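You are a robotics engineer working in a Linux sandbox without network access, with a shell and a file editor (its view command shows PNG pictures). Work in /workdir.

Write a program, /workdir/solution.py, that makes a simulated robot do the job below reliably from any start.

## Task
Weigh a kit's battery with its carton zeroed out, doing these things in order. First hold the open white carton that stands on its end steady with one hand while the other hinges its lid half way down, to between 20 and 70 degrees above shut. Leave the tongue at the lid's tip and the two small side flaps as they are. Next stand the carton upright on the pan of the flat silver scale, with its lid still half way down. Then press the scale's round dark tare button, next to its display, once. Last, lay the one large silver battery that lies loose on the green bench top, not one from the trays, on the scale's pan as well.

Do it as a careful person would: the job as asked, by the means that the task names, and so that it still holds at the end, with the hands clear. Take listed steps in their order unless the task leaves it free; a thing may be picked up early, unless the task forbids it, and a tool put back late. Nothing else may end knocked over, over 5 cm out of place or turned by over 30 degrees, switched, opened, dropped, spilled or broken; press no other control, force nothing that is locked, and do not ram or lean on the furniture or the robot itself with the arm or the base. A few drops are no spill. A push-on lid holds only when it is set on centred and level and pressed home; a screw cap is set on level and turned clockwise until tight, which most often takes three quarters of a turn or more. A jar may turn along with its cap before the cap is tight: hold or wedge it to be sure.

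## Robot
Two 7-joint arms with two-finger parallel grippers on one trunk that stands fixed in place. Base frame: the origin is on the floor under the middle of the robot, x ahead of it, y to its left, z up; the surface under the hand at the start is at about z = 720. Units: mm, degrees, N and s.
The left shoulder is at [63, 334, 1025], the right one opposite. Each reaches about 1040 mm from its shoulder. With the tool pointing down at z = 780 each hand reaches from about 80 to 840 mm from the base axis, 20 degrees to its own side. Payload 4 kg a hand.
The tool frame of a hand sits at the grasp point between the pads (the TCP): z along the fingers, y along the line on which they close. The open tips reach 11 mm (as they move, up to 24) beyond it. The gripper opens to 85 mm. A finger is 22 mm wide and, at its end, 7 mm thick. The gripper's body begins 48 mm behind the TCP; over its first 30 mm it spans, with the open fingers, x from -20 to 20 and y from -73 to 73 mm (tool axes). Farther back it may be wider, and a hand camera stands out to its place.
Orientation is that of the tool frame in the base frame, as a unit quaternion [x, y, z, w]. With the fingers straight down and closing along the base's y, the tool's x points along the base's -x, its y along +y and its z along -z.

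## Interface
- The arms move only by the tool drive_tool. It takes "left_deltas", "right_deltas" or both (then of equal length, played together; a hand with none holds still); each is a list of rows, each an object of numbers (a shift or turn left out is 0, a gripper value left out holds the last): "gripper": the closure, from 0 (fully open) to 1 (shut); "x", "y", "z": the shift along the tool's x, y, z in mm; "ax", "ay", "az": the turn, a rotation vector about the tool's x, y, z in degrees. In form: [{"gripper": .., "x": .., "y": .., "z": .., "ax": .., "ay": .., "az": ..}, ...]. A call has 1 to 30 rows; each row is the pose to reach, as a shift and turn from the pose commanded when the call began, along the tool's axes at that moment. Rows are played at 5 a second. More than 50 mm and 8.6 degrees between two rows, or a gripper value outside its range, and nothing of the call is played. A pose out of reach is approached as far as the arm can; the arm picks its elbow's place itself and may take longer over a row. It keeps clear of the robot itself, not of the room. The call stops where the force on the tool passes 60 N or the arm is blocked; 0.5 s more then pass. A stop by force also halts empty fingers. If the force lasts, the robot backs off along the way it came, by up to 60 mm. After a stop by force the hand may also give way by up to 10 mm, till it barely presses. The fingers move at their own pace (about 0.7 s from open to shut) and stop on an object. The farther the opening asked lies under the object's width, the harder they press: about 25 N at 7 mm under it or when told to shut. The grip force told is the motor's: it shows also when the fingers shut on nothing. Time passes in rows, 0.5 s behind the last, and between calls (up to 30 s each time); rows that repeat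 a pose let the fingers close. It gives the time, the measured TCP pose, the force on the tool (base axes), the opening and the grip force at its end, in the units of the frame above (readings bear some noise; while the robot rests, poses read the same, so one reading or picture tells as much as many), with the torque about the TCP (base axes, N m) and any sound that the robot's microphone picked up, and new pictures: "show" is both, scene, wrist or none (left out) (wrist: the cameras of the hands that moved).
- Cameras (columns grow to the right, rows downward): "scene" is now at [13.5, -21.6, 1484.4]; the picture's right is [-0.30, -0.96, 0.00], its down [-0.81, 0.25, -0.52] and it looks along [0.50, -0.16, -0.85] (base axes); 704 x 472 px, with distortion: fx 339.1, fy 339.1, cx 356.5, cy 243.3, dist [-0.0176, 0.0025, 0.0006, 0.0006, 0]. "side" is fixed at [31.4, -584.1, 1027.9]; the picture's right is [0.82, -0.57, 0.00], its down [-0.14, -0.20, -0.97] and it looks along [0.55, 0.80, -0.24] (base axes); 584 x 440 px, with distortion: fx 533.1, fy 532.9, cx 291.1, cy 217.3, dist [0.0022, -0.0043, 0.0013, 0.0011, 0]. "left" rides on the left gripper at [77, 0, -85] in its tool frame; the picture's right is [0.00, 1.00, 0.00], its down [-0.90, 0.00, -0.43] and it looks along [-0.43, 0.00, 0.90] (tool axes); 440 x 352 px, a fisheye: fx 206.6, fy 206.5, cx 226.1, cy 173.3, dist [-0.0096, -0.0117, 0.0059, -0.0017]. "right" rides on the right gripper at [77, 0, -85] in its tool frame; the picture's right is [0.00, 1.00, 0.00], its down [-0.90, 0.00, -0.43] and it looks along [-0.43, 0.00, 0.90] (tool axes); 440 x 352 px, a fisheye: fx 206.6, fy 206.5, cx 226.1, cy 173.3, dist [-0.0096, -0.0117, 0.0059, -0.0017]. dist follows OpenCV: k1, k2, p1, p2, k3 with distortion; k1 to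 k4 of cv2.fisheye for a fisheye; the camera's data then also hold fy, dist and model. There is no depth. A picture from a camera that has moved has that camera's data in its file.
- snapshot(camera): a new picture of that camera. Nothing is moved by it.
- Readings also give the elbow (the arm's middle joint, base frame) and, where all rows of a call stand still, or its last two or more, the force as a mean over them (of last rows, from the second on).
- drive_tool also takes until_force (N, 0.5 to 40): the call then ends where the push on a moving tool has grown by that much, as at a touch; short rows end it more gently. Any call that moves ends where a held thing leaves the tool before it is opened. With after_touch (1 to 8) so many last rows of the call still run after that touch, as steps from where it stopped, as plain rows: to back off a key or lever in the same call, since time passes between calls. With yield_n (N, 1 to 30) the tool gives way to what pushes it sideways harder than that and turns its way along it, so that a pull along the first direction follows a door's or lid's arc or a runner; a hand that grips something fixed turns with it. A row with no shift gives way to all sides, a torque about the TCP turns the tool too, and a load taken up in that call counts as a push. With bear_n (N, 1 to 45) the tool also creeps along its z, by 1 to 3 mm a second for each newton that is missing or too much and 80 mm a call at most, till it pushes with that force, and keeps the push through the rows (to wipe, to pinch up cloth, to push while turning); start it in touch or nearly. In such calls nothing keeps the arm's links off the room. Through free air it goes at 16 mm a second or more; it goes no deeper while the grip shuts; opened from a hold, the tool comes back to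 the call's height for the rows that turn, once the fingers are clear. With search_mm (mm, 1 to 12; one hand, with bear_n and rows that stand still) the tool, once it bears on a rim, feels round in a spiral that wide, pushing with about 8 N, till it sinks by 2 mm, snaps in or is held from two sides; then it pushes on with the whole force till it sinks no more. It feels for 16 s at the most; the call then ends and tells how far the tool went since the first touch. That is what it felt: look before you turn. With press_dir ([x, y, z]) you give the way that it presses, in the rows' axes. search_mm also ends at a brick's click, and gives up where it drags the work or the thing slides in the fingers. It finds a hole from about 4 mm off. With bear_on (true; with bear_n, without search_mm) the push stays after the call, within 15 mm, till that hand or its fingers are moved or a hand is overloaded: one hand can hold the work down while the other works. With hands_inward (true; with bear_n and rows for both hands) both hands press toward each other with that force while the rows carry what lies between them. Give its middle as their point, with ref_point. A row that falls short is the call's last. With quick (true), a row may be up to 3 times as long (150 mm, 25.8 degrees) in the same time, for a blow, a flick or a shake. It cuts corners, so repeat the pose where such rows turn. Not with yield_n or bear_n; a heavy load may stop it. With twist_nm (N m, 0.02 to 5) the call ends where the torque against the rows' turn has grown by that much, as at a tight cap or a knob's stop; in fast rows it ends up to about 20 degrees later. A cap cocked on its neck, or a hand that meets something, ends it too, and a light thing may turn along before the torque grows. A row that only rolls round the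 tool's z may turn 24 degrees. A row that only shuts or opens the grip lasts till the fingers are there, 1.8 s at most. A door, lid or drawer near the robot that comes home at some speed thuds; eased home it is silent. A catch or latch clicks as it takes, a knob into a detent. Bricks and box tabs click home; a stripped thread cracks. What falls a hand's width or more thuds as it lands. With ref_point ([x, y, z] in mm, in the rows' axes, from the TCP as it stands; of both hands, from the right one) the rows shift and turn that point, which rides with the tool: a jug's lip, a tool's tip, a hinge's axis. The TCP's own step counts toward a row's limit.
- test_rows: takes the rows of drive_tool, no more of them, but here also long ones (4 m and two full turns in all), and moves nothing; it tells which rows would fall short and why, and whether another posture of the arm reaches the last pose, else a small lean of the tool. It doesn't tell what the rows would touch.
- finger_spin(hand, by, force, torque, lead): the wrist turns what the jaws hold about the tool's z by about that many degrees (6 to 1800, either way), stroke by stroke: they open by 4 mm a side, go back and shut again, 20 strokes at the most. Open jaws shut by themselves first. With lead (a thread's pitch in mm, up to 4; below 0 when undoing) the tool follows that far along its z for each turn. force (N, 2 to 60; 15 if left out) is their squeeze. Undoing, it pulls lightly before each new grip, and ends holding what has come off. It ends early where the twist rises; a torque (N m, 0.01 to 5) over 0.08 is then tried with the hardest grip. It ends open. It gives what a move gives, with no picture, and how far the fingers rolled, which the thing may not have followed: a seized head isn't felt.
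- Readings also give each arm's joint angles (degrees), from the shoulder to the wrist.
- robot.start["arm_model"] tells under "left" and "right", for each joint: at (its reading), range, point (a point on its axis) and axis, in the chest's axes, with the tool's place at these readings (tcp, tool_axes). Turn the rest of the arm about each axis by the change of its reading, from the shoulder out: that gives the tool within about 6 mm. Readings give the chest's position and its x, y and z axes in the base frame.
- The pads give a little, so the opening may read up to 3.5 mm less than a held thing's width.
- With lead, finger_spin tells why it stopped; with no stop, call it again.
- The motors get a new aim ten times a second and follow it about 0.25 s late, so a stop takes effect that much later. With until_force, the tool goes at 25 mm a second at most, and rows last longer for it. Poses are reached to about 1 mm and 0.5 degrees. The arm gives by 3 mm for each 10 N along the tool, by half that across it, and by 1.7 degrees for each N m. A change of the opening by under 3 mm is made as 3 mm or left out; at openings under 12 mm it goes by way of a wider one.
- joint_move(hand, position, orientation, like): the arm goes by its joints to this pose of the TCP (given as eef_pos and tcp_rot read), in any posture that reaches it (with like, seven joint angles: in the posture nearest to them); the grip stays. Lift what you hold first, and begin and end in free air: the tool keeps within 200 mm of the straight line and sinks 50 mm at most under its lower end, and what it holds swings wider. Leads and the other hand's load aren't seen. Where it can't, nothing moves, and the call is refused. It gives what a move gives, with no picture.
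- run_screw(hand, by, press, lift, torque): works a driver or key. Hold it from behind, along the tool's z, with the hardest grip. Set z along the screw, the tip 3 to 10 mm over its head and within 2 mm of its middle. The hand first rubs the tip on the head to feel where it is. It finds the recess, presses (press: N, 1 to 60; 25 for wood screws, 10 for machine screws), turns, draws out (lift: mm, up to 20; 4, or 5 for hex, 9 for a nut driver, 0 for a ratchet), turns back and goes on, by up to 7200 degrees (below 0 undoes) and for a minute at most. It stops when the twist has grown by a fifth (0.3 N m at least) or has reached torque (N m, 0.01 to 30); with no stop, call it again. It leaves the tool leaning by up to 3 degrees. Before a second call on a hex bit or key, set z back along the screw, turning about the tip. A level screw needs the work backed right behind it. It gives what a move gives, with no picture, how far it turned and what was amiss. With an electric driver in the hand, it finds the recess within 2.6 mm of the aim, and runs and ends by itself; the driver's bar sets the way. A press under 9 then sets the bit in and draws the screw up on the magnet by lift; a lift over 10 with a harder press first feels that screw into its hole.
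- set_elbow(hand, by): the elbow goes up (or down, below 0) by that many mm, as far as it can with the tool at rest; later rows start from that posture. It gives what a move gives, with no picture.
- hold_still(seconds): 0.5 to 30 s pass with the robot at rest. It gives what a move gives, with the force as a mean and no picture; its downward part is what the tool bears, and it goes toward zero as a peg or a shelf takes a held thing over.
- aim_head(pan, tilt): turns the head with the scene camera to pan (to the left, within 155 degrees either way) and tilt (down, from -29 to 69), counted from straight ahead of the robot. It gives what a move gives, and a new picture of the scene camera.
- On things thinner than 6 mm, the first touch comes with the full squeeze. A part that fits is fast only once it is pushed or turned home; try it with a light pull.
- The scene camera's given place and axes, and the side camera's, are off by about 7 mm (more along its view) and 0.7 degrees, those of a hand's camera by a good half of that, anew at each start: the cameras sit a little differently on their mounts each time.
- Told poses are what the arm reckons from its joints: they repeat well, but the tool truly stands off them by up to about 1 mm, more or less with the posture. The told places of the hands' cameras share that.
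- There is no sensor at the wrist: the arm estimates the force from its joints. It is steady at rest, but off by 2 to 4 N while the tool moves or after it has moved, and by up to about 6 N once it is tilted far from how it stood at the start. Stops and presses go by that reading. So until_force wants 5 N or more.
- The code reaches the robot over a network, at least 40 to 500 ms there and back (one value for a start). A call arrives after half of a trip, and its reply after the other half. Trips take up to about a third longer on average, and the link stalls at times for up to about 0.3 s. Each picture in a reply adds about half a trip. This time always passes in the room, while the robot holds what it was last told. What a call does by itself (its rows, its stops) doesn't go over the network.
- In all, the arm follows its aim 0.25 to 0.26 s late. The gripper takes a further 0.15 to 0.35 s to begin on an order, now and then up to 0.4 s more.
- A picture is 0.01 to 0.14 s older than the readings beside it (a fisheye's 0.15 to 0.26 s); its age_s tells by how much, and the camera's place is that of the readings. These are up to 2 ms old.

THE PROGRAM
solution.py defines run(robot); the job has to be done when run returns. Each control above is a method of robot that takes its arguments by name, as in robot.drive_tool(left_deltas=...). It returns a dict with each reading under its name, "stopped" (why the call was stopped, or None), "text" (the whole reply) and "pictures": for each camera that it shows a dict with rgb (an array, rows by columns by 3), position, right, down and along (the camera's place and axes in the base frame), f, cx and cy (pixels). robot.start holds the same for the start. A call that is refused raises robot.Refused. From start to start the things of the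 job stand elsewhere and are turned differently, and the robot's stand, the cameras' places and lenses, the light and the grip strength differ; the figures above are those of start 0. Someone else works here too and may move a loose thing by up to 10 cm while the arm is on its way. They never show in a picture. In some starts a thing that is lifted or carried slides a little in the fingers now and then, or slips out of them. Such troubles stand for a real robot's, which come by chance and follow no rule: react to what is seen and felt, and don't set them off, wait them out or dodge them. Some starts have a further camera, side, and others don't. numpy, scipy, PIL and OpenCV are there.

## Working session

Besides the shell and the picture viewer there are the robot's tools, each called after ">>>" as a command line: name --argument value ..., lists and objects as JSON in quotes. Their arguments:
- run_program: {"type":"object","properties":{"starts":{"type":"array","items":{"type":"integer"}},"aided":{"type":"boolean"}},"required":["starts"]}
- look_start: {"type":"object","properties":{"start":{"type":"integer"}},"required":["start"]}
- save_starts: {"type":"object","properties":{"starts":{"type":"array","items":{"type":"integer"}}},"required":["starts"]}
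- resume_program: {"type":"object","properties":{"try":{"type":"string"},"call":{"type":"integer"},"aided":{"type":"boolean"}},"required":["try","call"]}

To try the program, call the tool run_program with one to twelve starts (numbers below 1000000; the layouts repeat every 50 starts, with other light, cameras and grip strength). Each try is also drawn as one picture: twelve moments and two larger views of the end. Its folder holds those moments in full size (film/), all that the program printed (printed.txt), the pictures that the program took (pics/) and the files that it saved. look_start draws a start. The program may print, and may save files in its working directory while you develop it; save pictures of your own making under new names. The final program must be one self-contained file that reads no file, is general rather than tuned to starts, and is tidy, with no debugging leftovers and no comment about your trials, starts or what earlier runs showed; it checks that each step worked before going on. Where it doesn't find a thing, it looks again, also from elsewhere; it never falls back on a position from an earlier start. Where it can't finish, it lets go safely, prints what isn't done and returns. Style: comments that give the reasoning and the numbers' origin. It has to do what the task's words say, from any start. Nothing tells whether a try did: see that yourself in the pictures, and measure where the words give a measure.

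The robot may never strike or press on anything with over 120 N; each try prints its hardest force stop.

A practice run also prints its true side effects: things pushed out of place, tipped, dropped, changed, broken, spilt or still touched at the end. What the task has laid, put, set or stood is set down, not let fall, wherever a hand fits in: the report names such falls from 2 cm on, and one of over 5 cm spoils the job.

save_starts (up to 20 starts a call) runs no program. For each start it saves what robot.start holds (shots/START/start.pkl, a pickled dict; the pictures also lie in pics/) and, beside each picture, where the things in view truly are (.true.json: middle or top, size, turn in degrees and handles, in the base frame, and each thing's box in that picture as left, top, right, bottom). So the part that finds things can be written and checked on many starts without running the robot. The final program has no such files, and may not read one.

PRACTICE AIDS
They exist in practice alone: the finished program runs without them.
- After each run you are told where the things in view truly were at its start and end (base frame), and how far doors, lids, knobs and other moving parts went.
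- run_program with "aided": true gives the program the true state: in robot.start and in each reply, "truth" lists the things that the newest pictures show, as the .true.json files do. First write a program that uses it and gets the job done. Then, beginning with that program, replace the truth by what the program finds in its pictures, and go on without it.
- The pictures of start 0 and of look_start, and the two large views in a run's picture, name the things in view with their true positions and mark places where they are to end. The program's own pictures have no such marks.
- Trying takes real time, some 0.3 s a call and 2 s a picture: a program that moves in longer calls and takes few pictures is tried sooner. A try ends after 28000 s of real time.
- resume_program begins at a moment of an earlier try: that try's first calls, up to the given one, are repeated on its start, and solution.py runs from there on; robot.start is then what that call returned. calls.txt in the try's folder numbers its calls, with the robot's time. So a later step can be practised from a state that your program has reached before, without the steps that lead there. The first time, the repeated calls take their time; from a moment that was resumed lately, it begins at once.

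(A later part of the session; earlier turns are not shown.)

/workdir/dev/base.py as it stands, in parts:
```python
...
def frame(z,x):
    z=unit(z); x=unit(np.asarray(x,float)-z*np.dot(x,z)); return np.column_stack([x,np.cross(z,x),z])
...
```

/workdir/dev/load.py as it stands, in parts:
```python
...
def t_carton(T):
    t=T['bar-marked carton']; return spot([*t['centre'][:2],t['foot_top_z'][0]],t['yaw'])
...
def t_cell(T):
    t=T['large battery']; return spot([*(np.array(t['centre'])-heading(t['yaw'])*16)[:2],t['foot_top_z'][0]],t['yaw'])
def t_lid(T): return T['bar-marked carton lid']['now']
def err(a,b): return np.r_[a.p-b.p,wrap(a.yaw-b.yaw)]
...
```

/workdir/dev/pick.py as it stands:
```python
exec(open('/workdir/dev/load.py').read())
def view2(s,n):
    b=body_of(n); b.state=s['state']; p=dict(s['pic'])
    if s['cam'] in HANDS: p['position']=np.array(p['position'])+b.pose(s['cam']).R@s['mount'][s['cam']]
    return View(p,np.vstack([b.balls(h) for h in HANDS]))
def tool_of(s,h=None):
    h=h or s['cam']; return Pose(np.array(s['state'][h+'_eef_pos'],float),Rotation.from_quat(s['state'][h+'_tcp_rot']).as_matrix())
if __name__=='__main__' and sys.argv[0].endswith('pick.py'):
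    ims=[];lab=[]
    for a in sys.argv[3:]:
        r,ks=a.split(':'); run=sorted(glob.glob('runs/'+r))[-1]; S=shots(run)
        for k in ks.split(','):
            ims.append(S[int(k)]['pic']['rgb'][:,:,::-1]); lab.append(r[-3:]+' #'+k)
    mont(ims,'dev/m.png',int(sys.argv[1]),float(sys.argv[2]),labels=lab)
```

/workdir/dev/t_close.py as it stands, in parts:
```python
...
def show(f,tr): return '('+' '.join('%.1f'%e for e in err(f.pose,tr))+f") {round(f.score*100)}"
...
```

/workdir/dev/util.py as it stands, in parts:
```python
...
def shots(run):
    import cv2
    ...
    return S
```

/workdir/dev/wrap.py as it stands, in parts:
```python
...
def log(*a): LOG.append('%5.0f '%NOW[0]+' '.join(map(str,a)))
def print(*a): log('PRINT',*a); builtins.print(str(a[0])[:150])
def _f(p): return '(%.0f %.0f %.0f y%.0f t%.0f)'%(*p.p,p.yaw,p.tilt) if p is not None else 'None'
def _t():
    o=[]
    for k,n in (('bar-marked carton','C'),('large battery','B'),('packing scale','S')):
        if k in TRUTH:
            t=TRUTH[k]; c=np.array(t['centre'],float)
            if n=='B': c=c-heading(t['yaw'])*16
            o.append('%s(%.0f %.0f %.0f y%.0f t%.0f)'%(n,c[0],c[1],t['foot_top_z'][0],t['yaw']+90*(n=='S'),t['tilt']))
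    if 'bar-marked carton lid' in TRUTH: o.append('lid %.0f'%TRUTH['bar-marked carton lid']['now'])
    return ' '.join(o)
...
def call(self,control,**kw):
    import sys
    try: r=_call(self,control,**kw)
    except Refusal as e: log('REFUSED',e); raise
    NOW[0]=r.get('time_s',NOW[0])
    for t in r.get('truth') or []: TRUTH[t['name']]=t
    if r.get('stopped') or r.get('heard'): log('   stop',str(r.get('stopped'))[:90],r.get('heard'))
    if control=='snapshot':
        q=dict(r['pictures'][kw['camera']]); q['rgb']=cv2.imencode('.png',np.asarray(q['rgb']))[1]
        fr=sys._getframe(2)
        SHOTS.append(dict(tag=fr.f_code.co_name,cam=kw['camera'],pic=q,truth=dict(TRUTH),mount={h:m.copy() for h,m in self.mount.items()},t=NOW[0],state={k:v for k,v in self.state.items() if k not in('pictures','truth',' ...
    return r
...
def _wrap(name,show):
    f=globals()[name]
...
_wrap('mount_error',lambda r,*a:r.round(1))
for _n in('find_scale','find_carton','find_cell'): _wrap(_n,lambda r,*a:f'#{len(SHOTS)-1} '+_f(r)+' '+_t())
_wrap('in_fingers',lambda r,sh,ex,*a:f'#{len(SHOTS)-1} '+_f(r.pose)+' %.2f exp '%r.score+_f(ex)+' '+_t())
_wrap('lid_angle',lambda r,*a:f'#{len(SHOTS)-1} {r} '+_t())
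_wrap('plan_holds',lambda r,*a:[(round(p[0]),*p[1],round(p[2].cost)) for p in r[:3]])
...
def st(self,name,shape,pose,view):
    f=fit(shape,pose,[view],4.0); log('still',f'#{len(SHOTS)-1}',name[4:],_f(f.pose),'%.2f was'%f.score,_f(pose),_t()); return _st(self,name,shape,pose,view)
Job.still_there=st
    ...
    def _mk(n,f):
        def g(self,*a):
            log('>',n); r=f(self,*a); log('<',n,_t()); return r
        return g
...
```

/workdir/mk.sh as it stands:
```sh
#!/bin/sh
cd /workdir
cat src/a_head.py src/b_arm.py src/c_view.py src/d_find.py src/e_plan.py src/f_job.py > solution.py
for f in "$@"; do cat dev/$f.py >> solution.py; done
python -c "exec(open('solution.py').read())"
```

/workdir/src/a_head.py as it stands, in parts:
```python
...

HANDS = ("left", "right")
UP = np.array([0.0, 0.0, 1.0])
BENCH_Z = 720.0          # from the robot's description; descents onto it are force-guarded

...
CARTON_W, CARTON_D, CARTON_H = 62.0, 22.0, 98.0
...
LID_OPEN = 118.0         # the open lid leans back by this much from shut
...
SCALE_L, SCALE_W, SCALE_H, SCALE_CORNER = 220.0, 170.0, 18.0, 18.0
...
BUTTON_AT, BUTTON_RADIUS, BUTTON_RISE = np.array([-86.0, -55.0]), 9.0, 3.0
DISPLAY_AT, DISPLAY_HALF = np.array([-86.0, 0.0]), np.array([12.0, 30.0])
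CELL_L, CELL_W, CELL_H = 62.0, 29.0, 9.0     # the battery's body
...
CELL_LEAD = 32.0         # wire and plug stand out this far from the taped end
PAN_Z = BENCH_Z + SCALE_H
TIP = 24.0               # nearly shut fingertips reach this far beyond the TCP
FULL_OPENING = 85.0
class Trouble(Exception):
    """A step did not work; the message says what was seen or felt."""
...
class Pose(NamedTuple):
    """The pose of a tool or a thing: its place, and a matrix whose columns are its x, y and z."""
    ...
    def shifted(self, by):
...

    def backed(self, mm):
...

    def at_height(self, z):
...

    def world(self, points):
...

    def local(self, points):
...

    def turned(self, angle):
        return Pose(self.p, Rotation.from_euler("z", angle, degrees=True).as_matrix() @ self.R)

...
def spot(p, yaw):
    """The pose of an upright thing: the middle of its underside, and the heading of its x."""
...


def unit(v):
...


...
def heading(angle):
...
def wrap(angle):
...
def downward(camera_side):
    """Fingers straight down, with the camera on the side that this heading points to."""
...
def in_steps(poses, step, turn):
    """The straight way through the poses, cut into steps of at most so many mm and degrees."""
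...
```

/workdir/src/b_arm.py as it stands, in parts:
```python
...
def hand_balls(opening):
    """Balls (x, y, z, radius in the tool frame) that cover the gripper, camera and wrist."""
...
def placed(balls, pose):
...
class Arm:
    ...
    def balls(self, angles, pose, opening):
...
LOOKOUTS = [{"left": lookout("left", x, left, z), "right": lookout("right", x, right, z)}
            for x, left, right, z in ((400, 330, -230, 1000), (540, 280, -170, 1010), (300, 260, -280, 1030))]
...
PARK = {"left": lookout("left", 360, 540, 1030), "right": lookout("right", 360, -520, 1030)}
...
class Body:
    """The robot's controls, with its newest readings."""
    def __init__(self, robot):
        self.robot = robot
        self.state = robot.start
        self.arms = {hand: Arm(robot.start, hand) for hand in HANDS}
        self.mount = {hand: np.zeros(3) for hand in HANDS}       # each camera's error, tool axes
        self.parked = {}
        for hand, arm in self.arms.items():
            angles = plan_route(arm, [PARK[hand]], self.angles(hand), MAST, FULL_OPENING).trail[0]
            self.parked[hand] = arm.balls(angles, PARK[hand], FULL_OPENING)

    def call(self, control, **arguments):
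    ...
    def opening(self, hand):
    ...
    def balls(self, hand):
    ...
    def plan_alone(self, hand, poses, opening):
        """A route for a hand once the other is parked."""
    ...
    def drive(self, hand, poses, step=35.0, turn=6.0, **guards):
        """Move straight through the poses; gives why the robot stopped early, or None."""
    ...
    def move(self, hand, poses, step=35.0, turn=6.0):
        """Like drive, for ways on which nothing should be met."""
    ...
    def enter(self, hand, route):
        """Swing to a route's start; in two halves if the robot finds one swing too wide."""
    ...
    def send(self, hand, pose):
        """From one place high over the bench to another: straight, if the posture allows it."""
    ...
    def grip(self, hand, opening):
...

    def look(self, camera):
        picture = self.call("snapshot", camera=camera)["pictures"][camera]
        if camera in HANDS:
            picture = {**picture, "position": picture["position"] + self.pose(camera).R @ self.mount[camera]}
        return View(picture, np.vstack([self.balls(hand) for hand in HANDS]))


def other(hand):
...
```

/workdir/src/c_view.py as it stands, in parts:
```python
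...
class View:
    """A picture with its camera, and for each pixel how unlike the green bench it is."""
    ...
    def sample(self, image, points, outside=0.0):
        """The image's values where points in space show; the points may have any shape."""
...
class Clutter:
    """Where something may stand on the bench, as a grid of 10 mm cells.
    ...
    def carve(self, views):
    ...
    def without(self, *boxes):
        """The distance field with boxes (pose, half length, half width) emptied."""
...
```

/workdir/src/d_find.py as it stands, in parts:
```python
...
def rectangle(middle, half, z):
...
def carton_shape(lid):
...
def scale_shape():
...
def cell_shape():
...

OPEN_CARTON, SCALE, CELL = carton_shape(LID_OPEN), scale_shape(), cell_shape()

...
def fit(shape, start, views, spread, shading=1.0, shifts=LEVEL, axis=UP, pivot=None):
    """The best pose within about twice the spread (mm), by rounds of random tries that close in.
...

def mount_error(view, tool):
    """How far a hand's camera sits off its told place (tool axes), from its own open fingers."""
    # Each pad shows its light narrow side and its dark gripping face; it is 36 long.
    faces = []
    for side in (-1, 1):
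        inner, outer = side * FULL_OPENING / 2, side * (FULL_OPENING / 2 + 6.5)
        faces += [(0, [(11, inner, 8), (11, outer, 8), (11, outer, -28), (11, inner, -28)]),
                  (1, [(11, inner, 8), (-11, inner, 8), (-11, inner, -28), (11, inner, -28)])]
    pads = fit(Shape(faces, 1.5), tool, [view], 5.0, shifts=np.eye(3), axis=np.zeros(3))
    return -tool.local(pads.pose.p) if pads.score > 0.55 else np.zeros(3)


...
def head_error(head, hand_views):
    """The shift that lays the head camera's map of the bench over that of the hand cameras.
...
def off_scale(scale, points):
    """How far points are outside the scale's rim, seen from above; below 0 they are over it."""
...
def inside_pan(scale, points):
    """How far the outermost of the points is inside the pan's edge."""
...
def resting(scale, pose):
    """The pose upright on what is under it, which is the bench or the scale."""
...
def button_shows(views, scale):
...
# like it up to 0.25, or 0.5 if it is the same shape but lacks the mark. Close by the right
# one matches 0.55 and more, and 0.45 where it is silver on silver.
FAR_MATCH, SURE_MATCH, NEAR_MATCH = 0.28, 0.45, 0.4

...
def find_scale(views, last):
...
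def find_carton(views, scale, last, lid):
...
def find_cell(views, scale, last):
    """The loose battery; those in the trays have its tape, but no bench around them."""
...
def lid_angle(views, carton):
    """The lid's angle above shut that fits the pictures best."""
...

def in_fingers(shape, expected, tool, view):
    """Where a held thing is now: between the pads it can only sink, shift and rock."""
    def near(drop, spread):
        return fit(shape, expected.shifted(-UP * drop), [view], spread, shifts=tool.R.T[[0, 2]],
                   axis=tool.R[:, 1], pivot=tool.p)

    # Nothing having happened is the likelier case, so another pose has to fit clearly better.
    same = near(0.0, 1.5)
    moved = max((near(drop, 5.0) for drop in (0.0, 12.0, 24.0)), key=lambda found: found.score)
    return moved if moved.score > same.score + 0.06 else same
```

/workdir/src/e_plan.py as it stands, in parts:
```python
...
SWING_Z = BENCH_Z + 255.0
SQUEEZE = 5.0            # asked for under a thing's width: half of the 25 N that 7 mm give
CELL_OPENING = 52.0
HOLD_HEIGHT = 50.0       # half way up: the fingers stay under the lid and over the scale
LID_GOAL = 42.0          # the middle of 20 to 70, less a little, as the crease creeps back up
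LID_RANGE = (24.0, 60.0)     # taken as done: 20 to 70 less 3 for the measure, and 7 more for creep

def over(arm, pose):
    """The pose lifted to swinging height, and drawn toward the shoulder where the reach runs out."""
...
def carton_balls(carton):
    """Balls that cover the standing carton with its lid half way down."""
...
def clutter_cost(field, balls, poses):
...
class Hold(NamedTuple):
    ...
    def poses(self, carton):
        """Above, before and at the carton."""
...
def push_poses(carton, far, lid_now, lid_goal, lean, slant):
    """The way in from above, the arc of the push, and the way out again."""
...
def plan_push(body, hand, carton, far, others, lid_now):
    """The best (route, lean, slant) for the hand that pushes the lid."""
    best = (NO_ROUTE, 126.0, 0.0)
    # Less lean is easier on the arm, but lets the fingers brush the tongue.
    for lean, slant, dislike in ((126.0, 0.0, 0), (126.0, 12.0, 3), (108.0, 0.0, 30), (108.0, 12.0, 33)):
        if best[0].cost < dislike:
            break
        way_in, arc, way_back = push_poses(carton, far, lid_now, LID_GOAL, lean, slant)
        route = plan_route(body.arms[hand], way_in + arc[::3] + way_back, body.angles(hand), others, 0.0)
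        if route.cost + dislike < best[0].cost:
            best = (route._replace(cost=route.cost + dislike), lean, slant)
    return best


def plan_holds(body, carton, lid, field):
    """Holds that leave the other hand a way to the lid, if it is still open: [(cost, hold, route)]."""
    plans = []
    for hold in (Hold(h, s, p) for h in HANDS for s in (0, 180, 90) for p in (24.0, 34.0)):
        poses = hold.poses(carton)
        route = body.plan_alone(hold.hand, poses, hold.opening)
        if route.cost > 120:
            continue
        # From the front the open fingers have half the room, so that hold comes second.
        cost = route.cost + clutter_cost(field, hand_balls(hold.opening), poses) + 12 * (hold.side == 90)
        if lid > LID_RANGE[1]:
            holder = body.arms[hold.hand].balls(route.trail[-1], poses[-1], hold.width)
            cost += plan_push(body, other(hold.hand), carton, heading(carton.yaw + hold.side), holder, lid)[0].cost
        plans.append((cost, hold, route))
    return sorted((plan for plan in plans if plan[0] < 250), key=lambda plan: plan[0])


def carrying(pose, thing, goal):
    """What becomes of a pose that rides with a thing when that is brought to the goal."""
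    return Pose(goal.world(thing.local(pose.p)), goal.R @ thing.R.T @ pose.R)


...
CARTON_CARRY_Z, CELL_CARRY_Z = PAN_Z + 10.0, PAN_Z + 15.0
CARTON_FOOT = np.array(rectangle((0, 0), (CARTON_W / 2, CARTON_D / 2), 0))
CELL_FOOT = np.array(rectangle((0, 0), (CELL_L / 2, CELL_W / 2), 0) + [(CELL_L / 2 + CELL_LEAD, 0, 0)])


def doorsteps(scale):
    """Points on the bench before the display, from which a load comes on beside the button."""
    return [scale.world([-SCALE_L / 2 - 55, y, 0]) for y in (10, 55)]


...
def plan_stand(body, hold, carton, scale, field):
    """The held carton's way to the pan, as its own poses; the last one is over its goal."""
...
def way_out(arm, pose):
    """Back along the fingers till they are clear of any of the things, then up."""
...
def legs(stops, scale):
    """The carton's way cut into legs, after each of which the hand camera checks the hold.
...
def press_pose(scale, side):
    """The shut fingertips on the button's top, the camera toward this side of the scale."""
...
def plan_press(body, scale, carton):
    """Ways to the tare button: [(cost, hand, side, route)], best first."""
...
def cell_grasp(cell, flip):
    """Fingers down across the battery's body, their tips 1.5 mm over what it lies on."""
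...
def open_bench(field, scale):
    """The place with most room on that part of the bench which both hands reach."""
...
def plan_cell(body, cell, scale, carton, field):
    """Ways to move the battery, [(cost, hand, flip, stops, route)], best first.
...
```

```bash
cd /workdir; python - <<'EOF'
import re
def sub(f,a,b):
    s=open(f).read(); assert s.count(a)==1,(f,a,s.count(a)); open(f,'w').write(s.replace(a,b))
sub('src/a_head.py','''    def turned(self, angle):''','''    def holding(self, pose):
        """A pose that is given in this one's frame, in the base frame."""
        return Pose(self.world(pose.p), self.R @ pose.R)

    def within(self, frame):
        return Pose(frame.local(self.p), frame.R.T @ self.R)

    def turned(self, angle):''')
sub('src/e_plan.py','''    return Pose(goal.world(thing.local(pose.p)), goal.R @ thing.R.T @ pose.R)''','''    return goal.holding(pose.within(thing))''')
sub('src/e_plan.py','''CARTON_FOOT = np.array(rectangle((0, 0), (CARTON_W / 2, CARTON_D / 2), 0))
CELL_FOOT = np.array(rectangle((0, 0), (CELL_L / 2, CELL_W / 2), 0) + [(CELL_L / 2 + CELL_LEAD, 0, 0)])
''','''

def footprint(length, width):
    """Points along a rectangle's long sides, too close for a corner of the scale to get between."""
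    return np.array([(x, y, 0) for x in np.linspace(-length / 2, length / 2, 5) for y in (-width / 2, width / 2)])


CARTON_FOOT, CELL_BODY = footprint(CARTON_W, CARTON_D), footprint(CELL_L, CELL_W)
CELL_FOOT = np.vstack([CELL_BODY, (CELL_L / 2 + CELL_LEAD, 0, 0)])
''')
sub('src/e_plan.py','-SCALE_L / 2 - 55, y, 0','-SCALE_L / 2 - 70, y, 0')
sub('src/e_plan.py','LID_GOAL = 42.0          # the middle of 20 to 70, less a little, as the crease creeps back up',
 'LID_GOAL = 45.0          # the middle of 20 to 70\nLID_SPRING = 6.0         # the crease springs back by about this much')
sub('src/e_plan.py','push_poses(carton, far, lid_now, LID_GOAL, lean, slant)','push_poses(carton, far, lid_now, LID_GOAL - LID_SPRING, lean, slant)')
sub('src/b_arm.py','''        self.mount = {hand: np.zeros(3) for hand in HANDS}       # each camera's error, tool axes
''','''        # How far each camera sits off its told place; for a hand's, in the tool's axes.
        self.mount = {camera: np.zeros(3) for camera in CAMERAS}
''')
sub('src/b_arm.py','''    def look(self, camera):
        picture = self.call("snapshot", camera=camera)["pictures"][camera]
        if camera in HANDS:
            picture = {**picture, "position": picture["position"] + self.pose(camera).R @ self.mount[camera]}
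        return View(picture, np.vstack([self.balls(hand) for hand in HANDS]))
''','''    def look(self, camera, *hiding):
        """A new view; besides the arms, further sets of balls may hide things from it."""
        picture = self.call("snapshot", camera=camera)["pictures"][camera]
        view = View(picture, np.vstack([*(self.balls(hand) for hand in HANDS), *hiding]))
        view.place += self.pose(camera).R @ self.mount[camera] if camera in HANDS else self.mount[camera]
        return view
''')
sub('src/a_head.py','HANDS = ("left", "right")\n','HANDS = ("left", "right")\nCAMERAS = (*HANDS, "scene")\n')
s=open('src/d_find.py').read()
s=s[:s.index('def in_fingers')].rstrip()+'\n\n\n'
s=s.replace('OPEN_CARTON, SCALE, CELL = carton_shape(LID_OPEN), scale_shape(), cell_shape()','SCALE, CELL = scale_shape(), cell_shape()')
s=s.replace('''def mount_error(view, tool):''','''def match(shape, pose, views):
    """The fit at a pose with its height left free: close by, a camera's last 2 mm of error show."""
    return fit(shape, pose, views, 1.5, shifts=np.eye(3))


def mount_error(view, tool):''')
open('src/d_find.py','w').write(s)
EOF
cat > src/f_job.py <<'EOF'
# --------------------------------------------------------------------------- the job

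class Load:
    """A thing in the fingers, which the hand's camera keeps an eye on."""

    def __init__(self, body, hand, shape, foot, thing, release):
        self.body, self.hand, self.shape, self.foot = body, hand, shape, foot
        self.origin, self.release = thing, release
        # Later pictures are compared with how it looks now, which takes out the camera's error.
        seen = match(shape, thing, [body.look(hand)])
        self.score = seen.score
        self.first_seen = self.last_seen = seen.pose.within(body.pose(hand))
        self.truly = thing.within(seen.pose)

    def pose(self):
        return self.body.pose(self.hand).holding(self.last_seen).holding(self.truly)

    def tool_for(self, goal):
        return carrying(self.body.pose(self.hand), self.pose(), goal)

    def has_slid(self, scale):
        """Look at it; between the pads it can only sink and rock."""
        tool, view = self.body.pose(self.hand), self.body.look(self.hand)
        first, last = tool.holding(self.first_seen), tool.holding(self.last_seen)

        def near(pose, spread):
            return fit(self.shape, pose, [view], spread, shifts=UP[None], axis=tool.R[:, 1], pivot=tool.p)

        # It cannot sink through what is under it. Little having happened is the likelier
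        # case, so a pose farther off has to fit clearly better.
        floor = resting(scale, first).p[2] - 6
        seen = near(last, 1.5)
        others = [near(first.at_height(z), 4.0) for z in np.arange(first.p[2], floor, -9.0)]
        best = max((found for found in others if found.pose.p[2] > floor), key=lambda found: found.score, default=seen)
        seen = best if best.score > seen.score + 0.12 else seen
        self.score = seen.score
        # 5 mm is half of the carton's room over the pan, and twice what the fit wavers by.
        if np.linalg.norm(seen.pose.world(self.foot) - last.world(self.foot), axis=1).max() < 5:
            return False
        self.last_seen = seen.pose.within(tool)
        return True

    def resting_place(self, scale):
        """Where it is; but from the scale's rim or button, back toward where it was taken."""
        now = self.pose()
        for place in in_steps([spot(now.p, now.yaw), spot(self.origin.p, now.yaw)], 5.0, 5.0):
            foot = place.world(self.foot)
            if inside_pan(scale, foot) > 0 or off_scale(scale, foot).min() > 12:
                break
        return resting(scale, place)


def display_picture(view, scale):
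    """The display as seen from straight above, without its mean brightness."""
    x, y = np.meshgrid(np.arange(-10, 10.1, 0.5), np.arange(-27, 27.1, 0.5))
    grey = view.sample(view.grey, scale.world(np.stack([x, y, 0 * x], axis=-1) + (*DISPLAY_AT, SCALE_H)))
    return grey - np.median(grey)


def has_moved(pose, before):
    """Whether two poses differ by more than twice the error of one that was found from afar."""
    return np.linalg.norm(pose.p - before.p) > 15 or abs(wrap(pose.yaw - before.yaw)) > 20


class Job:
    """The steps. Each looks afresh at what it needs, so after a trouble it can be run again."""

    def __init__(self, robot):
        self.body = Body(robot)
        self.scale = self.carton = self.cell = self.clutter = None
        self.lid = LID_OPEN
        self.hold = self.load = None
        self.troubles = 0        # in the step at hand
        self.tared = self.cramped = False

    # ---- looking

    def get_ready(self):
        for hand in HANDS:
            self.body.grip(hand, FULL_OPENING)
            self.body.mount[hand] += mount_error(self.body.look(hand), self.body.pose(hand))
        self.body.call("aim_head", pan=0, tilt=60)

    def look_round(self, with_cell=False):
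        """Find the things with all three cameras, from one pair of lookouts after another."""
        for turn in range(len(LOOKOUTS)):
            # After repeated trouble the first pair may be what misleads, so begin with another.
            for hand, pose in LOOKOUTS[(turn + self.troubles // 2) % len(LOOKOUTS)].items():
                self.body.send(hand, pose)
            views = [self.body.look(camera) for camera in CAMERAS]
            error = head_error(views[2], views[:2])
            views[2].place += error
            scale = find_scale(views, self.scale)
            carton = scale and find_carton(views, scale, self.carton, self.lid)
            cell = carton and (find_cell(views, scale, self.cell) if with_cell else self.cell)
            if carton and (cell or not with_cell):
                self.scale, self.carton, self.cell, self.clutter = scale, carton, cell, Clutter(views)
                self.body.mount["scene"] += error
                return
        raise Trouble(("the battery" if carton else "the standing carton" if scale else "the scale")
                      + " is not to be seen")

    def field(self, thing):
        """Distances to all that stands about, but for the thing in hand and the scale."""
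        return self.clutter.without((thing, 75, 55), (self.scale, SCALE_L / 2 + 20, SCALE_W / 2 + 20))

    def still_there(self, name, shape, pose, view):
        """The thing's exact pose from close by; someone may have moved it meanwhile."""
        found = fit(shape, pose, [view], 4.0).pose
        if has_moved(found, pose) or match(shape, found, [view]).score < NEAR_MATCH:
            raise Trouble(f"{name} is not where it was")
        return found

    def see_carton(self, hand):
        self.carton = self.still_there("the carton", carton_shape(self.lid), self.carton, self.body.look(hand))

    def see_cell(self, hand):
        self.cell = self.still_there("the battery", CELL, self.cell, self.body.look(hand))

    def scale_has_moved(self):
        """With the carton and an arm over it less of it shows, so a new place has to fit far better."""
        views = [self.body.look(camera, carton_balls(self.carton)) for camera in CAMERAS]
        found = find_scale(views, self.scale)
        moved = (found is not None and has_moved(found, self.scale)
                 and match(SCALE, found, views).score > match(SCALE, self.scale, views).score + 0.15)
        self.scale = found if moved else self.scale
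        return moved

    # ---- moving

    def begin(self, hand, route, opening):
        """Park the other hand and swing to a route's start; False if the robot finds no way."""
        self.body.send(other(hand), PARK[other(hand)])
        self.body.grip(hand, opening)
        try:
            self.body.enter(hand, route)
        except Refusal:
            return False
        return True

    def set_down(self, goal):
        """Lower the load on to this pose until it is felt to stand, and open the fingers."""
        hand, low = self.load.hand, self.load.tool_for(goal)
        self.body.drive(hand, [low.shifted(UP * max(8.0, self.load.pose().p[2] - goal.p[2]))], 8.0, 3.0, until_force=10)
        # Short rows keep the push near 10 N, though the stop comes 0.25 s late. They go on
        # for more than the scale's height, so that nothing is let go of in the air. The force
        # reading may jump as the arm sets off, so a touch that comes early is tried once more.
        for _ in range(2):
            self.body.drive(hand, [low.shifted(-UP * 22)], 1.5, 2.0, until_force=5)
            if self.body.pose(hand).p[2] < low.p[2] + 4:
                break
        self.body.grip(hand, self.load.release)
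        self.load = None

    def let_go(self):
        """Set down what is held, and take both hands up and out to their sides."""
        def height(hand):
            return self.body.pose(hand).p[2]

        # The higher hand goes first: it may be in the lower one's way.
        for hand in sorted(HANDS, key=height, reverse=True):
            if self.load and self.load.hand == hand:
                place = self.load.resting_place(self.scale)
                self.carton, self.cell = (place, self.cell) if self.hold else (self.carton, place)
                self.set_down(place)
            if height(hand) < SWING_Z - 15:
                self.body.move(hand, way_out(self.body.arms[hand], self.body.pose(hand)), 20.0)
            self.body.send(hand, PARK[hand])
        self.hold = None

    # ---- the carton

    def take_carton(self):
        self.look_round()
        plans = plan_holds(self.body, self.carton, self.lid, self.field(self.carton))
        # After repeated trouble, try the next hold in line.
        skip = min(self.troubles // 2, len(plans) - 1)
        hold = next((hold for _, hold, route in plans[skip:] if self.begin(hold.hand, route, hold.opening)), None)
        if hold is None:
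            raise Trouble("no hand has a way to the carton")
        # Look before each stretch; at 42 mm the fingertips are about to pass the carton's edge.
        for short, step in ((75.0, 35.0), (42.0, 12.0), (0.0, 12.0)):
            self.see_carton(hold.hand)
            self.body.move(hold.hand, [hold.poses(self.carton)[-1].backed(short)], step)
        self.close_on_carton(hold)

    def close_on_carton(self, hold):
        self.see_carton(hold.hand)
        width = self.body.grip(hold.hand, hold.width - SQUEEZE)
        # The pads have centred and squared it, and it still stands.
        tool = self.body.pose(hold.hand)
        closing = unit(tool.R[:, 1] * (1, 1, 0))
        azimuth = math.degrees(math.atan2(tool.R[1, 2], tool.R[0, 2]))
        self.carton = spot(self.carton.p - closing * closing.dot(self.carton.p - tool.p), azimuth - hold.side)
        self.hold = hold
        self.note_carton_held()
        # The pads give, so the opening may read up to 3.5 mm under the width.
        if not -3.5 < width - hold.width < 2.5 or self.load.score < NEAR_MATCH:
            self.body.grip(hold.hand, hold.opening)
            self.hold = self.load = None
            raise Trouble(f"the fingers did not close on the carton (opening {width:.0f} mm)")

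    def note_carton_held(self):
        self.load = Load(self.body, self.hold.hand, carton_shape(self.lid), CARTON_FOOT, self.carton, self.hold.opening)

    def fold_lid(self):
        self.take_carton()
        holder, pusher = self.hold.hand, other(self.hold.hand)
        far = heading(self.carton.yaw + self.hold.side)
        self.lid, aim = lid_angle([self.body.look(holder)], self.carton), LID_GOAL - LID_SPRING
        for _ in range(3):
            if self.lid <= LID_RANGE[1]:
                break
            route, lean, slant = plan_push(self.body, pusher, self.carton, far, self.body.balls(holder), self.lid)
            if route.cost > 200:
                raise Trouble("the free hand has no way to the lid")
            way_in, arc, way_back = push_poses(self.carton, far, self.lid, aim, lean, slant)
            self.body.grip(pusher, 0.0)
            self.body.enter(pusher, route)
            self.body.move(pusher, way_in[1:2], 25.0)
            # The lid gives under less than the arm can feel: 12 N mean that something else was met.
            met = (self.body.drive(pusher, way_in[2:], 12.0, until_force=12)
                   or self.body.drive(pusher, arc, 3.0, 3.0, until_force=12))
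            self.body.move(pusher, [self.body.pose(pusher).backed(60.0), way_in[0]] if met else way_back, 25.0)
            self.lid = lid_angle([self.body.look(holder)], self.carton)
            # A lid that stayed higher than aimed at is given that much more, within reason.
            aim = max(aim - 0.8 * (self.lid - LID_GOAL), LID_RANGE[0])
        self.body.send(pusher, PARK[pusher])
        if not LID_RANGE[0] <= self.lid <= LID_RANGE[1]:
            raise Trouble(f"the lid stands at {self.lid:.0f} degrees")
        self.note_carton_held()

    def carry_carton(self, stops):
        """Carry it along, leg by leg; False as soon as it has slid in the fingers."""
        for leg in legs(stops, self.scale):
            self.body.move(self.hold.hand, [self.load.tool_for(step) for step in leg], 14.0, 4.5)
            slid = self.load.has_slid(self.scale)
            self.carton = self.load.pose()
            if self.load.score < FAR_MATCH:
                raise Trouble("the carton is no longer seen in the fingers")
            if slid:
                return False
        return True

    def regrip_carton(self):
        """Stand the carton down, and take it at the right height again."""
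        self.carton = self.load.resting_place(self.scale)
        self.set_down(self.carton)
        self.see_carton(self.hold.hand)
        self.body.move(self.hold.hand, [self.hold.poses(self.carton)[-1]], 10.0, 4.0)
        self.close_on_carton(self.hold)

    def stand_carton(self):
        if self.load is None:
            self.fold_lid()
        hand, field = self.hold.hand, self.field(self.carton)
        for _ in range(10):
            stops = plan_stand(self.body, self.hold, self.carton, self.scale, field)
            if self.carry_carton(stops) and not self.scale_has_moved():
                break
            # After a small slide it goes on as it now hangs; after a long one the fingers are too near the lid.
            if self.body.pose(hand).p[2] - self.carton.p[2] > HOLD_HEIGHT + 15:
                self.regrip_carton()
        else:
            raise Trouble("the carton keeps sliding in the fingers")
        self.carton = stops[-1].at_height(PAN_Z)
        self.set_down(self.carton)
        self.hold = None
        back, up = way_out(self.body.arms[hand], self.body.pose(hand))
        self.body.move(hand, [back], 15.0)
        self.see_carton(hand)
        self.lid = lid_angle([self.body.look(hand)], self.carton)
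        self.body.move(hand, [up])
        self.look_round()
        self.check_carton()

    def check_carton(self):
        # Poses found from afar are good to some 8 mm, and it was stood 15 mm inside.
        if inside_pan(self.scale, self.carton.world(CARTON_FOOT)) < -3:
            raise Trouble("the carton does not stand on the pan")
        if not 20 < self.lid < 67:
            raise Trouble(f"the lid stands at {self.lid:.0f} degrees")

    # ---- the button

    def tare(self):
        if self.tared:
            return
        if self.troubles:
            self.look_round()
            self.check_carton()
        plans = plan_press(self.body, self.scale, self.carton)
        hand, side = next(((hand, side) for _, hand, side, route in plans if self.begin(hand, route, 0.0)), (None, 0))
        if hand is None:
            raise Trouble("no hand has a way to the tare button")
        self.scale = self.still_there("the scale", SCALE, self.scale, self.body.look(hand))
        hover = press_pose(self.scale, side).shifted(UP * 45)
        self.body.move(hand, [hover])
        before = self.body.look(hand)
        self.scale = self.still_there("the scale", SCALE, self.scale, before)
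        if button_shows([before], self.scale) < 0.25:
            raise Trouble("the tare button is not under the fingers")
        press = press_pose(self.scale, side)
        self.body.move(hand, [press.shifted(UP * 8)], 15.0)
        # Its 2 mm of travel and the arm's give at 7 N take less than these 10 mm. The way
        # back is part of the same call, so that the key is not held down.
        rows = self.body.rows(hand, [press.shifted(-UP * depth) for depth in range(-6, 11, 2)]) + [{"z": -6}, {"z": -14}]
        reply = self.body.call("drive_tool", **{hand + "_deltas": rows}, until_force=7, after_touch=2)
        self.tared = "click" in str(reply.get("heard"))
        self.body.move(hand, [hover], 15.0)
        # A second press is made only if there was no click and the figures are as they were.
        change = np.abs(display_picture(self.body.look(hand), self.scale) - display_picture(before, self.scale))
        self.tared = self.tared or np.mean(change > 0.3) > 0.02
        self.body.move(hand, [over(self.body.arms[hand], hover)])
        if not self.tared:
            raise Trouble("the button did not click and the display did not change")

    # ---- the battery

    def drag_cell(self):
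        """Draw the battery toward the open bench with a fingertip, to make room for the fingers."""
        plans = plan_drag(self.body, self.cell, self.scale, self.field(self.cell))
        hand, route = next(((hand, route) for _, hand, route in plans if self.begin(hand, route, 0.0)), (None, None))
        if hand is None:
            raise Trouble("no hand has a way to the battery")
        self.cramped = False
        _, above, touch, end = route.poses
        self.body.move(hand, [above])
        self.body.drive(hand, [touch.shifted(-UP * 5)], 2.5, until_force=5)
        # 6 N let the rubber tip take it along, and are above the force reading's error.
        self.body.drive(hand, [self.body.pose(hand).shifted(end.p - touch.p)], 4.0, bear_n=6)
        self.let_go()

    def move_cell(self):
        plans = plan_cell(self.body, self.cell, self.scale, self.carton, self.field(self.cell))
        plan = next((plan for plan in plans if self.begin(plan[1], plan[4], CELL_OPENING)), None)
        if plan is None:
            raise Trouble("no hand has a way to the battery")
        _, hand, flip, stops, _ = plan
        self.take_cell(hand, flip)
        for stop in stops:
            stopped = self.body.drive(hand, [self.load.tool_for(stop)], 18.0, 5.0)
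            if self.body.opening(hand) < CELL_W - 3.5:
                self.cell, self.load = resting(self.scale, self.load.pose()), None
                raise Trouble("the battery slipped out of the fingers")
            if stopped:
                raise Trouble(f"the {hand} hand was stopped: {stopped}")
            # The fingers have only its 9 mm to hold by, so after a slide it is taken anew.
            if self.load.has_slid(self.scale) and stop is not stops[-1]:
                raise Trouble("the battery has slid in the fingers")
        self.cell = resting(self.scale, stops[-1])
        self.set_down(self.cell)
        back, up = way_out(self.body.arms[hand], self.body.pose(hand))
        self.body.move(hand, [back], 15.0)
        self.see_cell(hand)
        self.body.move(hand, [up])

    def take_cell(self, hand, flip):
        # From straight above, the camera also sees behind the battery's neighbours.
        self.clutter.carve([self.body.look(hand)])
        self.see_cell(hand)
        room = Clutter.room(self.field(self.cell), placed(hand_balls(CELL_OPENING), cell_grasp(self.cell, flip))).min()
        if room < -8:
            self.cramped = True
            raise Trouble("there is no room for the hand beside the battery")
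        # Look before each stretch; at 14 mm the fingertips are just over the battery's top.
        for short, step in ((60.0, 35.0), (14.0, 15.0)):
            self.body.move(hand, [cell_grasp(self.cell, flip).backed(short)], step)
            self.see_cell(hand)
        # Should it have fallen near the button, the fingers stay over that.
        near_button = np.linalg.norm(self.scale.local(self.cell.p) - (*BUTTON_AT, SCALE_H)) < 45
        grasp = cell_grasp(self.cell, flip).backed(BUTTON_RISE * near_button)
        self.body.move(hand, [cell_grasp(self.cell, flip).backed(14.0)], 10.0)
        self.body.drive(hand, [grasp], 4.0, until_force=8)
        self.see_cell(hand)
        if self.body.pose(hand).p[2] > grasp.p[2] + 3:
            self.cramped = True
            raise Trouble("a finger met something beside the battery")
        width = self.body.grip(hand, CELL_W - SQUEEZE)
        if not -3.5 < width - CELL_W < 2.5:
            self.body.grip(hand, CELL_OPENING)
            raise Trouble(f"the fingers did not close on the battery (opening {width:.0f} mm)")
        # The pads have centred and squared it; along its length it lies where it was seen.
        along = grasp.R[:, 0]
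        held = spot(grasp.p + along * along.dot(self.cell.p - grasp.p), math.degrees(math.atan2(along[1], along[0])) - flip)
        self.load = Load(self.body, hand, CELL, CELL_BODY, held.at_height(self.cell.p[2]), CELL_W + 14.0)

    def cell_is_on_pan(self):
        return inside_pan(self.scale, self.cell.world(CELL_BODY)) > 0

    def lay_cell(self):
        self.look_round(with_cell=True)
        for _ in range(4):
            if self.cell_is_on_pan():
                return self.check_carton()
            # The open fingers stand 35 mm out to each side of the battery's middle.
            reach = self.cell.world(np.vstack([footprint(26.0, 76.0), CELL_FOOT]))
            if self.cramped or off_scale(self.scale, reach).min() < 0 < off_scale(self.scale, self.cell.p):
                self.drag_cell()
            else:
                self.move_cell()
            # On the pan it has just been seen from close by, which tells more than a look from afar.
            self.look_round(with_cell=not self.cell_is_on_pan())
        raise Trouble("the battery does not lie on the pan")

    def attempt(self, step, tries):
        """Run a step till it has worked; after a trouble let go and begin it anew."""
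        for self.troubles in range(tries):
            try:
                step()
                return True
            except Trouble as trouble:
                print(f"Trouble: {trouble}.")
            try:
                self.let_go()
            except Trouble as trouble:
                print(f"Trouble in letting go: {trouble}.")
        return False


def run(robot):
    job = Job(robot)
    steps = [("get the hands and cameras ready", job.get_ready, 2),
             ("hinge the carton's lid half way down", job.fold_lid, 6),
             ("stand the carton on the pan", job.stand_carton, 5),
             ("press the tare button", job.tare, 4),
             ("lay the battery on the pan", job.lay_cell, 10)]
    for number, (_, step, tries) in enumerate(steps):
        if not job.attempt(step, tries):
            print("Not done: " + "; ".join(name for name, _, _ in steps[number:]) + ".")
            return
    print(f"Done: the carton stands on the pan with its lid at about {job.lid:.0f} degrees, "
          "the scale is tared and the battery lies on the pan.")
EOF
python - <<'EOF'
s=open('/workdir/src/e_plan.py').read().rstrip()+'''


def plan_drag(body, cell, scale, field):
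    """Ways to draw the battery 60 mm toward the open bench: [(cost, hand, route)], best first."""
    pull = unit((open_bench(field, scale) - cell.p) * (1, 1, 0))
    # At the end that is nearest to the open bench: if it leans on the scale, that is the low one.
    point = cell.world([16.0 * np.sign(pull @ cell.R[:, 0]), 0, CELL_H + TIP])
    plans = []
    for side in range(0, 360, 45):
        touch = Pose(point, downward(cell.yaw + side))
        way = [touch.backed(30.0), touch, touch.shifted(pull * 60)]
        for hand in HANDS:
            route = body.plan_alone(hand, [over(body.arms[hand], touch), *way], 0.0)
            if route.cost < 100:
                plans.append((route.cost + clutter_cost(field, hand_balls(0.0), way), hand, route))
    return sorted(plans, key=lambda plan: plan[0])


'''
open('/workdir/src/e_plan.py','w').write(s)
s=open('/workdir/dev/wrap.py').read()
s=s.replace('''_wrap('in_fingers',lambda r,sh,ex,*a:f'#{len(SHOTS)-1} '+_f(r.pose)+' %.2f exp '%r.score+_f(ex)+' '+_t())
''','''_hs=Load.has_slid
def hs(self,scale):
    ex=self.pose(); r=_hs(self,scale); log('slid' if r else 'held',f'#{len(SHOTS)-1}',_f(self.pose()),'%.2f'%self.score,('exp '+_f(ex)) if r else '',_t('B' if self.shape is CELL else 'CS')); return r
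Load.has_slid=hs
_li=Load.__init__
def li(self,*a):
    _li(self,*a); log('load',f'#{len(SHOTS)-1}',_f(self.pose()),'%.2f'%self.score,'off',self.truly.p.round(1),'%.1f'%self.truly.yaw,_t('B' if self.shape is CELL else 'C'))
Load.__init__=li
_rm=Clutter.room
def rm(field,balls):
    import sys
    r=_rm(field,balls)
    if sys._getframe(1).f_code.co_name=='take_cell': log('room',round(float(r.min())))
    return r
Clutter.room=staticmethod(rm)
_wrap('display_picture',lambda r,*a:DISP.append(r) or (round(float(np.mean(np.abs(DISP[-1]-DISP[-2])>0.3)),3) if len(DISP)%2==0 else ''))
DISP=[]
_wrap('plan_drag',lambda r,*a:[(round(p[0]),p[1],round(p[2].cost)) for p in r[:2]])
''')
s=s.replace("def _t():","def _t(w='CBSL'):").replace("if k in TRUTH:","if k in TRUTH and n in w:").replace("if 'bar-marked carton lid' in TRUTH:","if 'bar-marked carton lid' in TRUTH and 'L' in w:")
s=s.replace("""for _n in('find_scale','find_carton','find_cell'): _wrap(_n,lambda r,*a:f'#{len(SHOTS)-1} '+_f(r)+' '+_t())""","""for _n,_w in(('find_scale','S'),('find_carton','C'),('find_cell','B')): _wrap(_n,lambda r,*a,w=_w:f'#{len(SHOTS)-1} '+_f(r)+' '+_t(w))""")
s=s.replace("{r} '+_t())","{r} '+_t('L'))")
s=s.replace("""f=fit(shape,pose,[view],4.0); log('still',f'#{len(SHOTS)-1}',name[4:],_f(f.pose),'%.2f was'%f.score,_f(pose),_t())""","""f=fit(shape,pose,[view],4.0); log('still',f'#{len(SHOTS)-1}',name[4:],_f(f.pose),'%.2f was'%match(shape,f.pose,[view]).score,_f(pose),_t(name[4].upper()))""")
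s=s.replace("log('>',n); r=f(self,*a); log('<',n,_t()); return r","log('>',n,*map(_f,a)); r=f(self,*a); log('<',n); return r")
s=s.replace("""log('   stop',str(r.get('stopped'))[:90],r.get('heard'))""","""log('   stop',str(r.get('stopped'))[:75],r.get('heard'),*[(h,np.round(r[h+'_eef_pos'][2],1),np.round(r[h+'_ft_force'][2])) for h in HANDS if h+'_deltas' in kw])""")
open('/workdir/dev/wrap.py','w').write(s)
EOF
./mk.sh wrap; tail -c 300 src/f_job.py; head -3 src/e_plan.py
```

```text
if not job.attempt(step, tries):
            print("Not done: " + "; ".join(name for name, _, _ in steps[number:]) + ".")
            return
    print(f"Done: the carton stands on the pan with its lid at about {job.lid:.0f} degrees, "
          "the scale is tared and the battery lies on the pan.")
# --------------------------------------------------------------------------- planning

# Swings by the joints may sink by 50 mm and the hand hangs 75 mm lower when it rolls:
```

```bash
cd /workdir; cat > dev/t.py <<'EOF'
exec(open('/workdir/dev/pick.py').read())
for n in (0,2,8,11):
    S=shots(f'runs/009_start{n}')
    print(n,[(s['tag'][:7],s['state'][s['cam']+'_opening'],round(s['state'][s['cam']+'_grasp_force'])) for s in S if s['tag'] in('carry_carton','check_cell_held')][::3])
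for n,k in ((0,39),(2,45),(8,27),(11,63),(11,79)):
    s=shots(f'runs/009_start{n}')[k]; v=view2(s,n); c=fit(carton_shape(49),t_carton(s['truth']),[v],4.0).pose
    print(n,k,lid_angle([v],c),t_lid(s['truth']))
for n in (0,2,8,11):
    s=[s for s in shots(f'runs/009_start{n}') if s['tag']=='move_cell'][-1]; v=view2(s,n); c=fit(CELL,t_cell(s['truth']),[v],4.0); print(n,err(c.pose,t_cell(s['truth'])),c.score,match(CELL,c.pose,[v]).score)
EOF
python dev/t.py
```

```text
0 [('carry_c', 21.5, 12), ('carry_c', 21.5, 14), ('carry_c', 21.5, 14), ('carry_c', 21.5, 14), ('check_c', 29.3, 14), ('check_c', 29.3, 15)]
2 [('carry_c', 21.5, 18), ('carry_c', 21.5, 18), ('carry_c', 21.5, 18), ('carry_c', 21.5, 18), ('carry_c', 21.5, 18), ('check_c', 28.7, 17), ('check_c', 28.7, 18)]
8 [('carry_c', 21.6, 13), ('carry_c', 21.6, 13), ('carry_c', 21.6, 13), ('carry_c', 21.6, 14), ('check_c', 29.2, 17)]
11 [('carry_c', 21.6, 17), ('carry_c', 21.6, 16), ('carry_c', 21.6, 16), ('carry_c', 21.6, 16), ('carry_c', 21.6, 16), ('carry_c', 21.6, 16), ('carry_c', 60.8, 16), ('carry_c', 60.4, 16), ('carry_c', 60.4, 15), ('check_c', 29.2, 17)]
0 39 51.0 51.5
2 45 52.0 51.6
8 27 49.0 48.8
11 63 47.0 51.9
11 79 52.0 52.2
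0 [ 1.9 -1.3  0.  -0. ] 0.4520916452512891 0.47611080394275046
2 [-3.   0.2  0.  -1. ] 0.44954389022223495 0.4495850389040957
8 [ 0.9  0.1  0.  -0.6] 0.45040225095568076 0.47629044722643576
11 [ 1.6 -1.9  0.   0.5] 0.5240893605199806 0.5248758231130874
```

```bash
cd /workdir; cat > dev/ed.py <<'EOF'
def sub(f,a,b):
    f='/workdir/'+f; s=open(f).read(); assert s.count(a)==1,(f,a,s.count(a)); open(f,'w').write(s.replace(a,b))
EOF
python - <<'EOF'
exec(open('/workdir/dev/ed.py').read())
J='src/f_job.py'
sub(J,'''        self.origin, self.release = thing, release
''','''        self.origin, self.width, self.release = thing, body.opening(hand), release
''')
sub(J,'''    def has_slid(self, scale):''','''    def is_gone(self):
        """Empty fingers close by the squeeze that was asked for."""
        return self.body.opening(self.hand) < self.width - SQUEEZE / 2

    def has_slid(self, scale):''')
sub(J,'''        if has_moved(found, pose) or match(shape, found, [view]).score < NEAR_MATCH:''','''        least = NEAR_MATCH if pose.p[2] < PAN_Z else PAN_MATCH
        if has_moved(found, pose) or match(shape, found, [view]).score < least:''')
sub('src/d_find.py','''# one matches 0.55 and more, and 0.45 where it is silver on silver.
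FAR_MATCH, SURE_MATCH, NEAR_MATCH = 0.28, 0.45, 0.4''','''# one matches 0.6 and more on the bench, and 0.45 on the pan, where no green sets it off.
FAR_MATCH, SURE_MATCH, NEAR_MATCH, PAN_MATCH = 0.28, 0.45, 0.45, 0.3''')
sub(J,'''                self.set_down(place)
''','''                if not self.load.is_gone():
                    self.set_down(place)
                else:
                    self.body.grip(hand, self.load.release)
                self.load = None
''')
sub(J,'''            if self.load.score < FAR_MATCH:
                raise Trouble("the carton is no longer seen in the fingers")''','''            if self.load.is_gone() or self.load.score < FAR_MATCH:
                raise Trouble("the carton is no longer seen in the fingers")''')
sub(J,'''            if self.body.opening(hand) < CELL_W - 3.5:
                self.cell, self.load = resting(self.scale, self.load.pose()), None
                raise''','''            if self.load.is_gone():
                raise''')
sub(J,'''                place = self.load.resting_place(self.scale)
                self.carton, self.cell = (place, self.cell) if self.hold else (self.carton, place)
                if not self.load.is_gone():
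                    self.set_down(place)
                else:
                    self.body.grip(hand, self.load.release)
                self.load = None
''','''                self.unload()
''')
sub(J,'''    def let_go(self):''','''    def unload(self):
        """Be rid of the load, and note where it is to be looked for."""
        load = self.load
        place = resting(self.scale, load.pose()) if load.is_gone() else load.resting_place(self.scale)
        if load.shape is CELL:
            self.cell = place
        else:
            self.carton = place
        if load.is_gone():
            self.load = None
        else:
            self.set_down(place)

    def let_go(self):''')
sub(J,'''        self.carton = self.load.resting_place(self.scale)
        self.set_down(self.carton)
        self.see_carton''','''        self.unload()
        self.see_carton''')
sub(J,'''        if not LID_RANGE[0] <= self.lid <= LID_RANGE[1]:
            raise Trouble(f"the lid stands at {self.lid:.0f} degrees")
        self.note''','''        self.check_lid()
        self.note''')
sub(J,'''        if not 20 < self.lid < 67:
            raise Trouble(f"the lid stands at {self.lid:.0f} degrees")
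''','''        self.check_lid()

    def check_lid(self):
        # The task's 20 to 70, less the measure's error at the end toward which the lid creeps.
        if not 20 <= self.lid <= 66:
            raise Trouble(f"the lid stands at {self.lid:.0f} degrees")
''')
sub(J,'if self.lid <= LID_RANGE[1]:','if self.lid <= LID_DONE:')
sub(J,'(self.lid - LID_GOAL), LID_RANGE[0])','(self.lid - LID_GOAL), 24.0)')
sub('src/e_plan.py','LID_RANGE = (24.0, 60.0)     # taken as done: 20 to 70 less 3 for the measure, and 7 more for creep','LID_DONE = 60.0          # 70, less 4 for the measure and 6 for creeping back up')
sub('src/e_plan.py','if lid > LID_RANGE[1]:','if lid > LID_DONE:')
EOF
./mk.sh wrap
```

```text
(no output)
```

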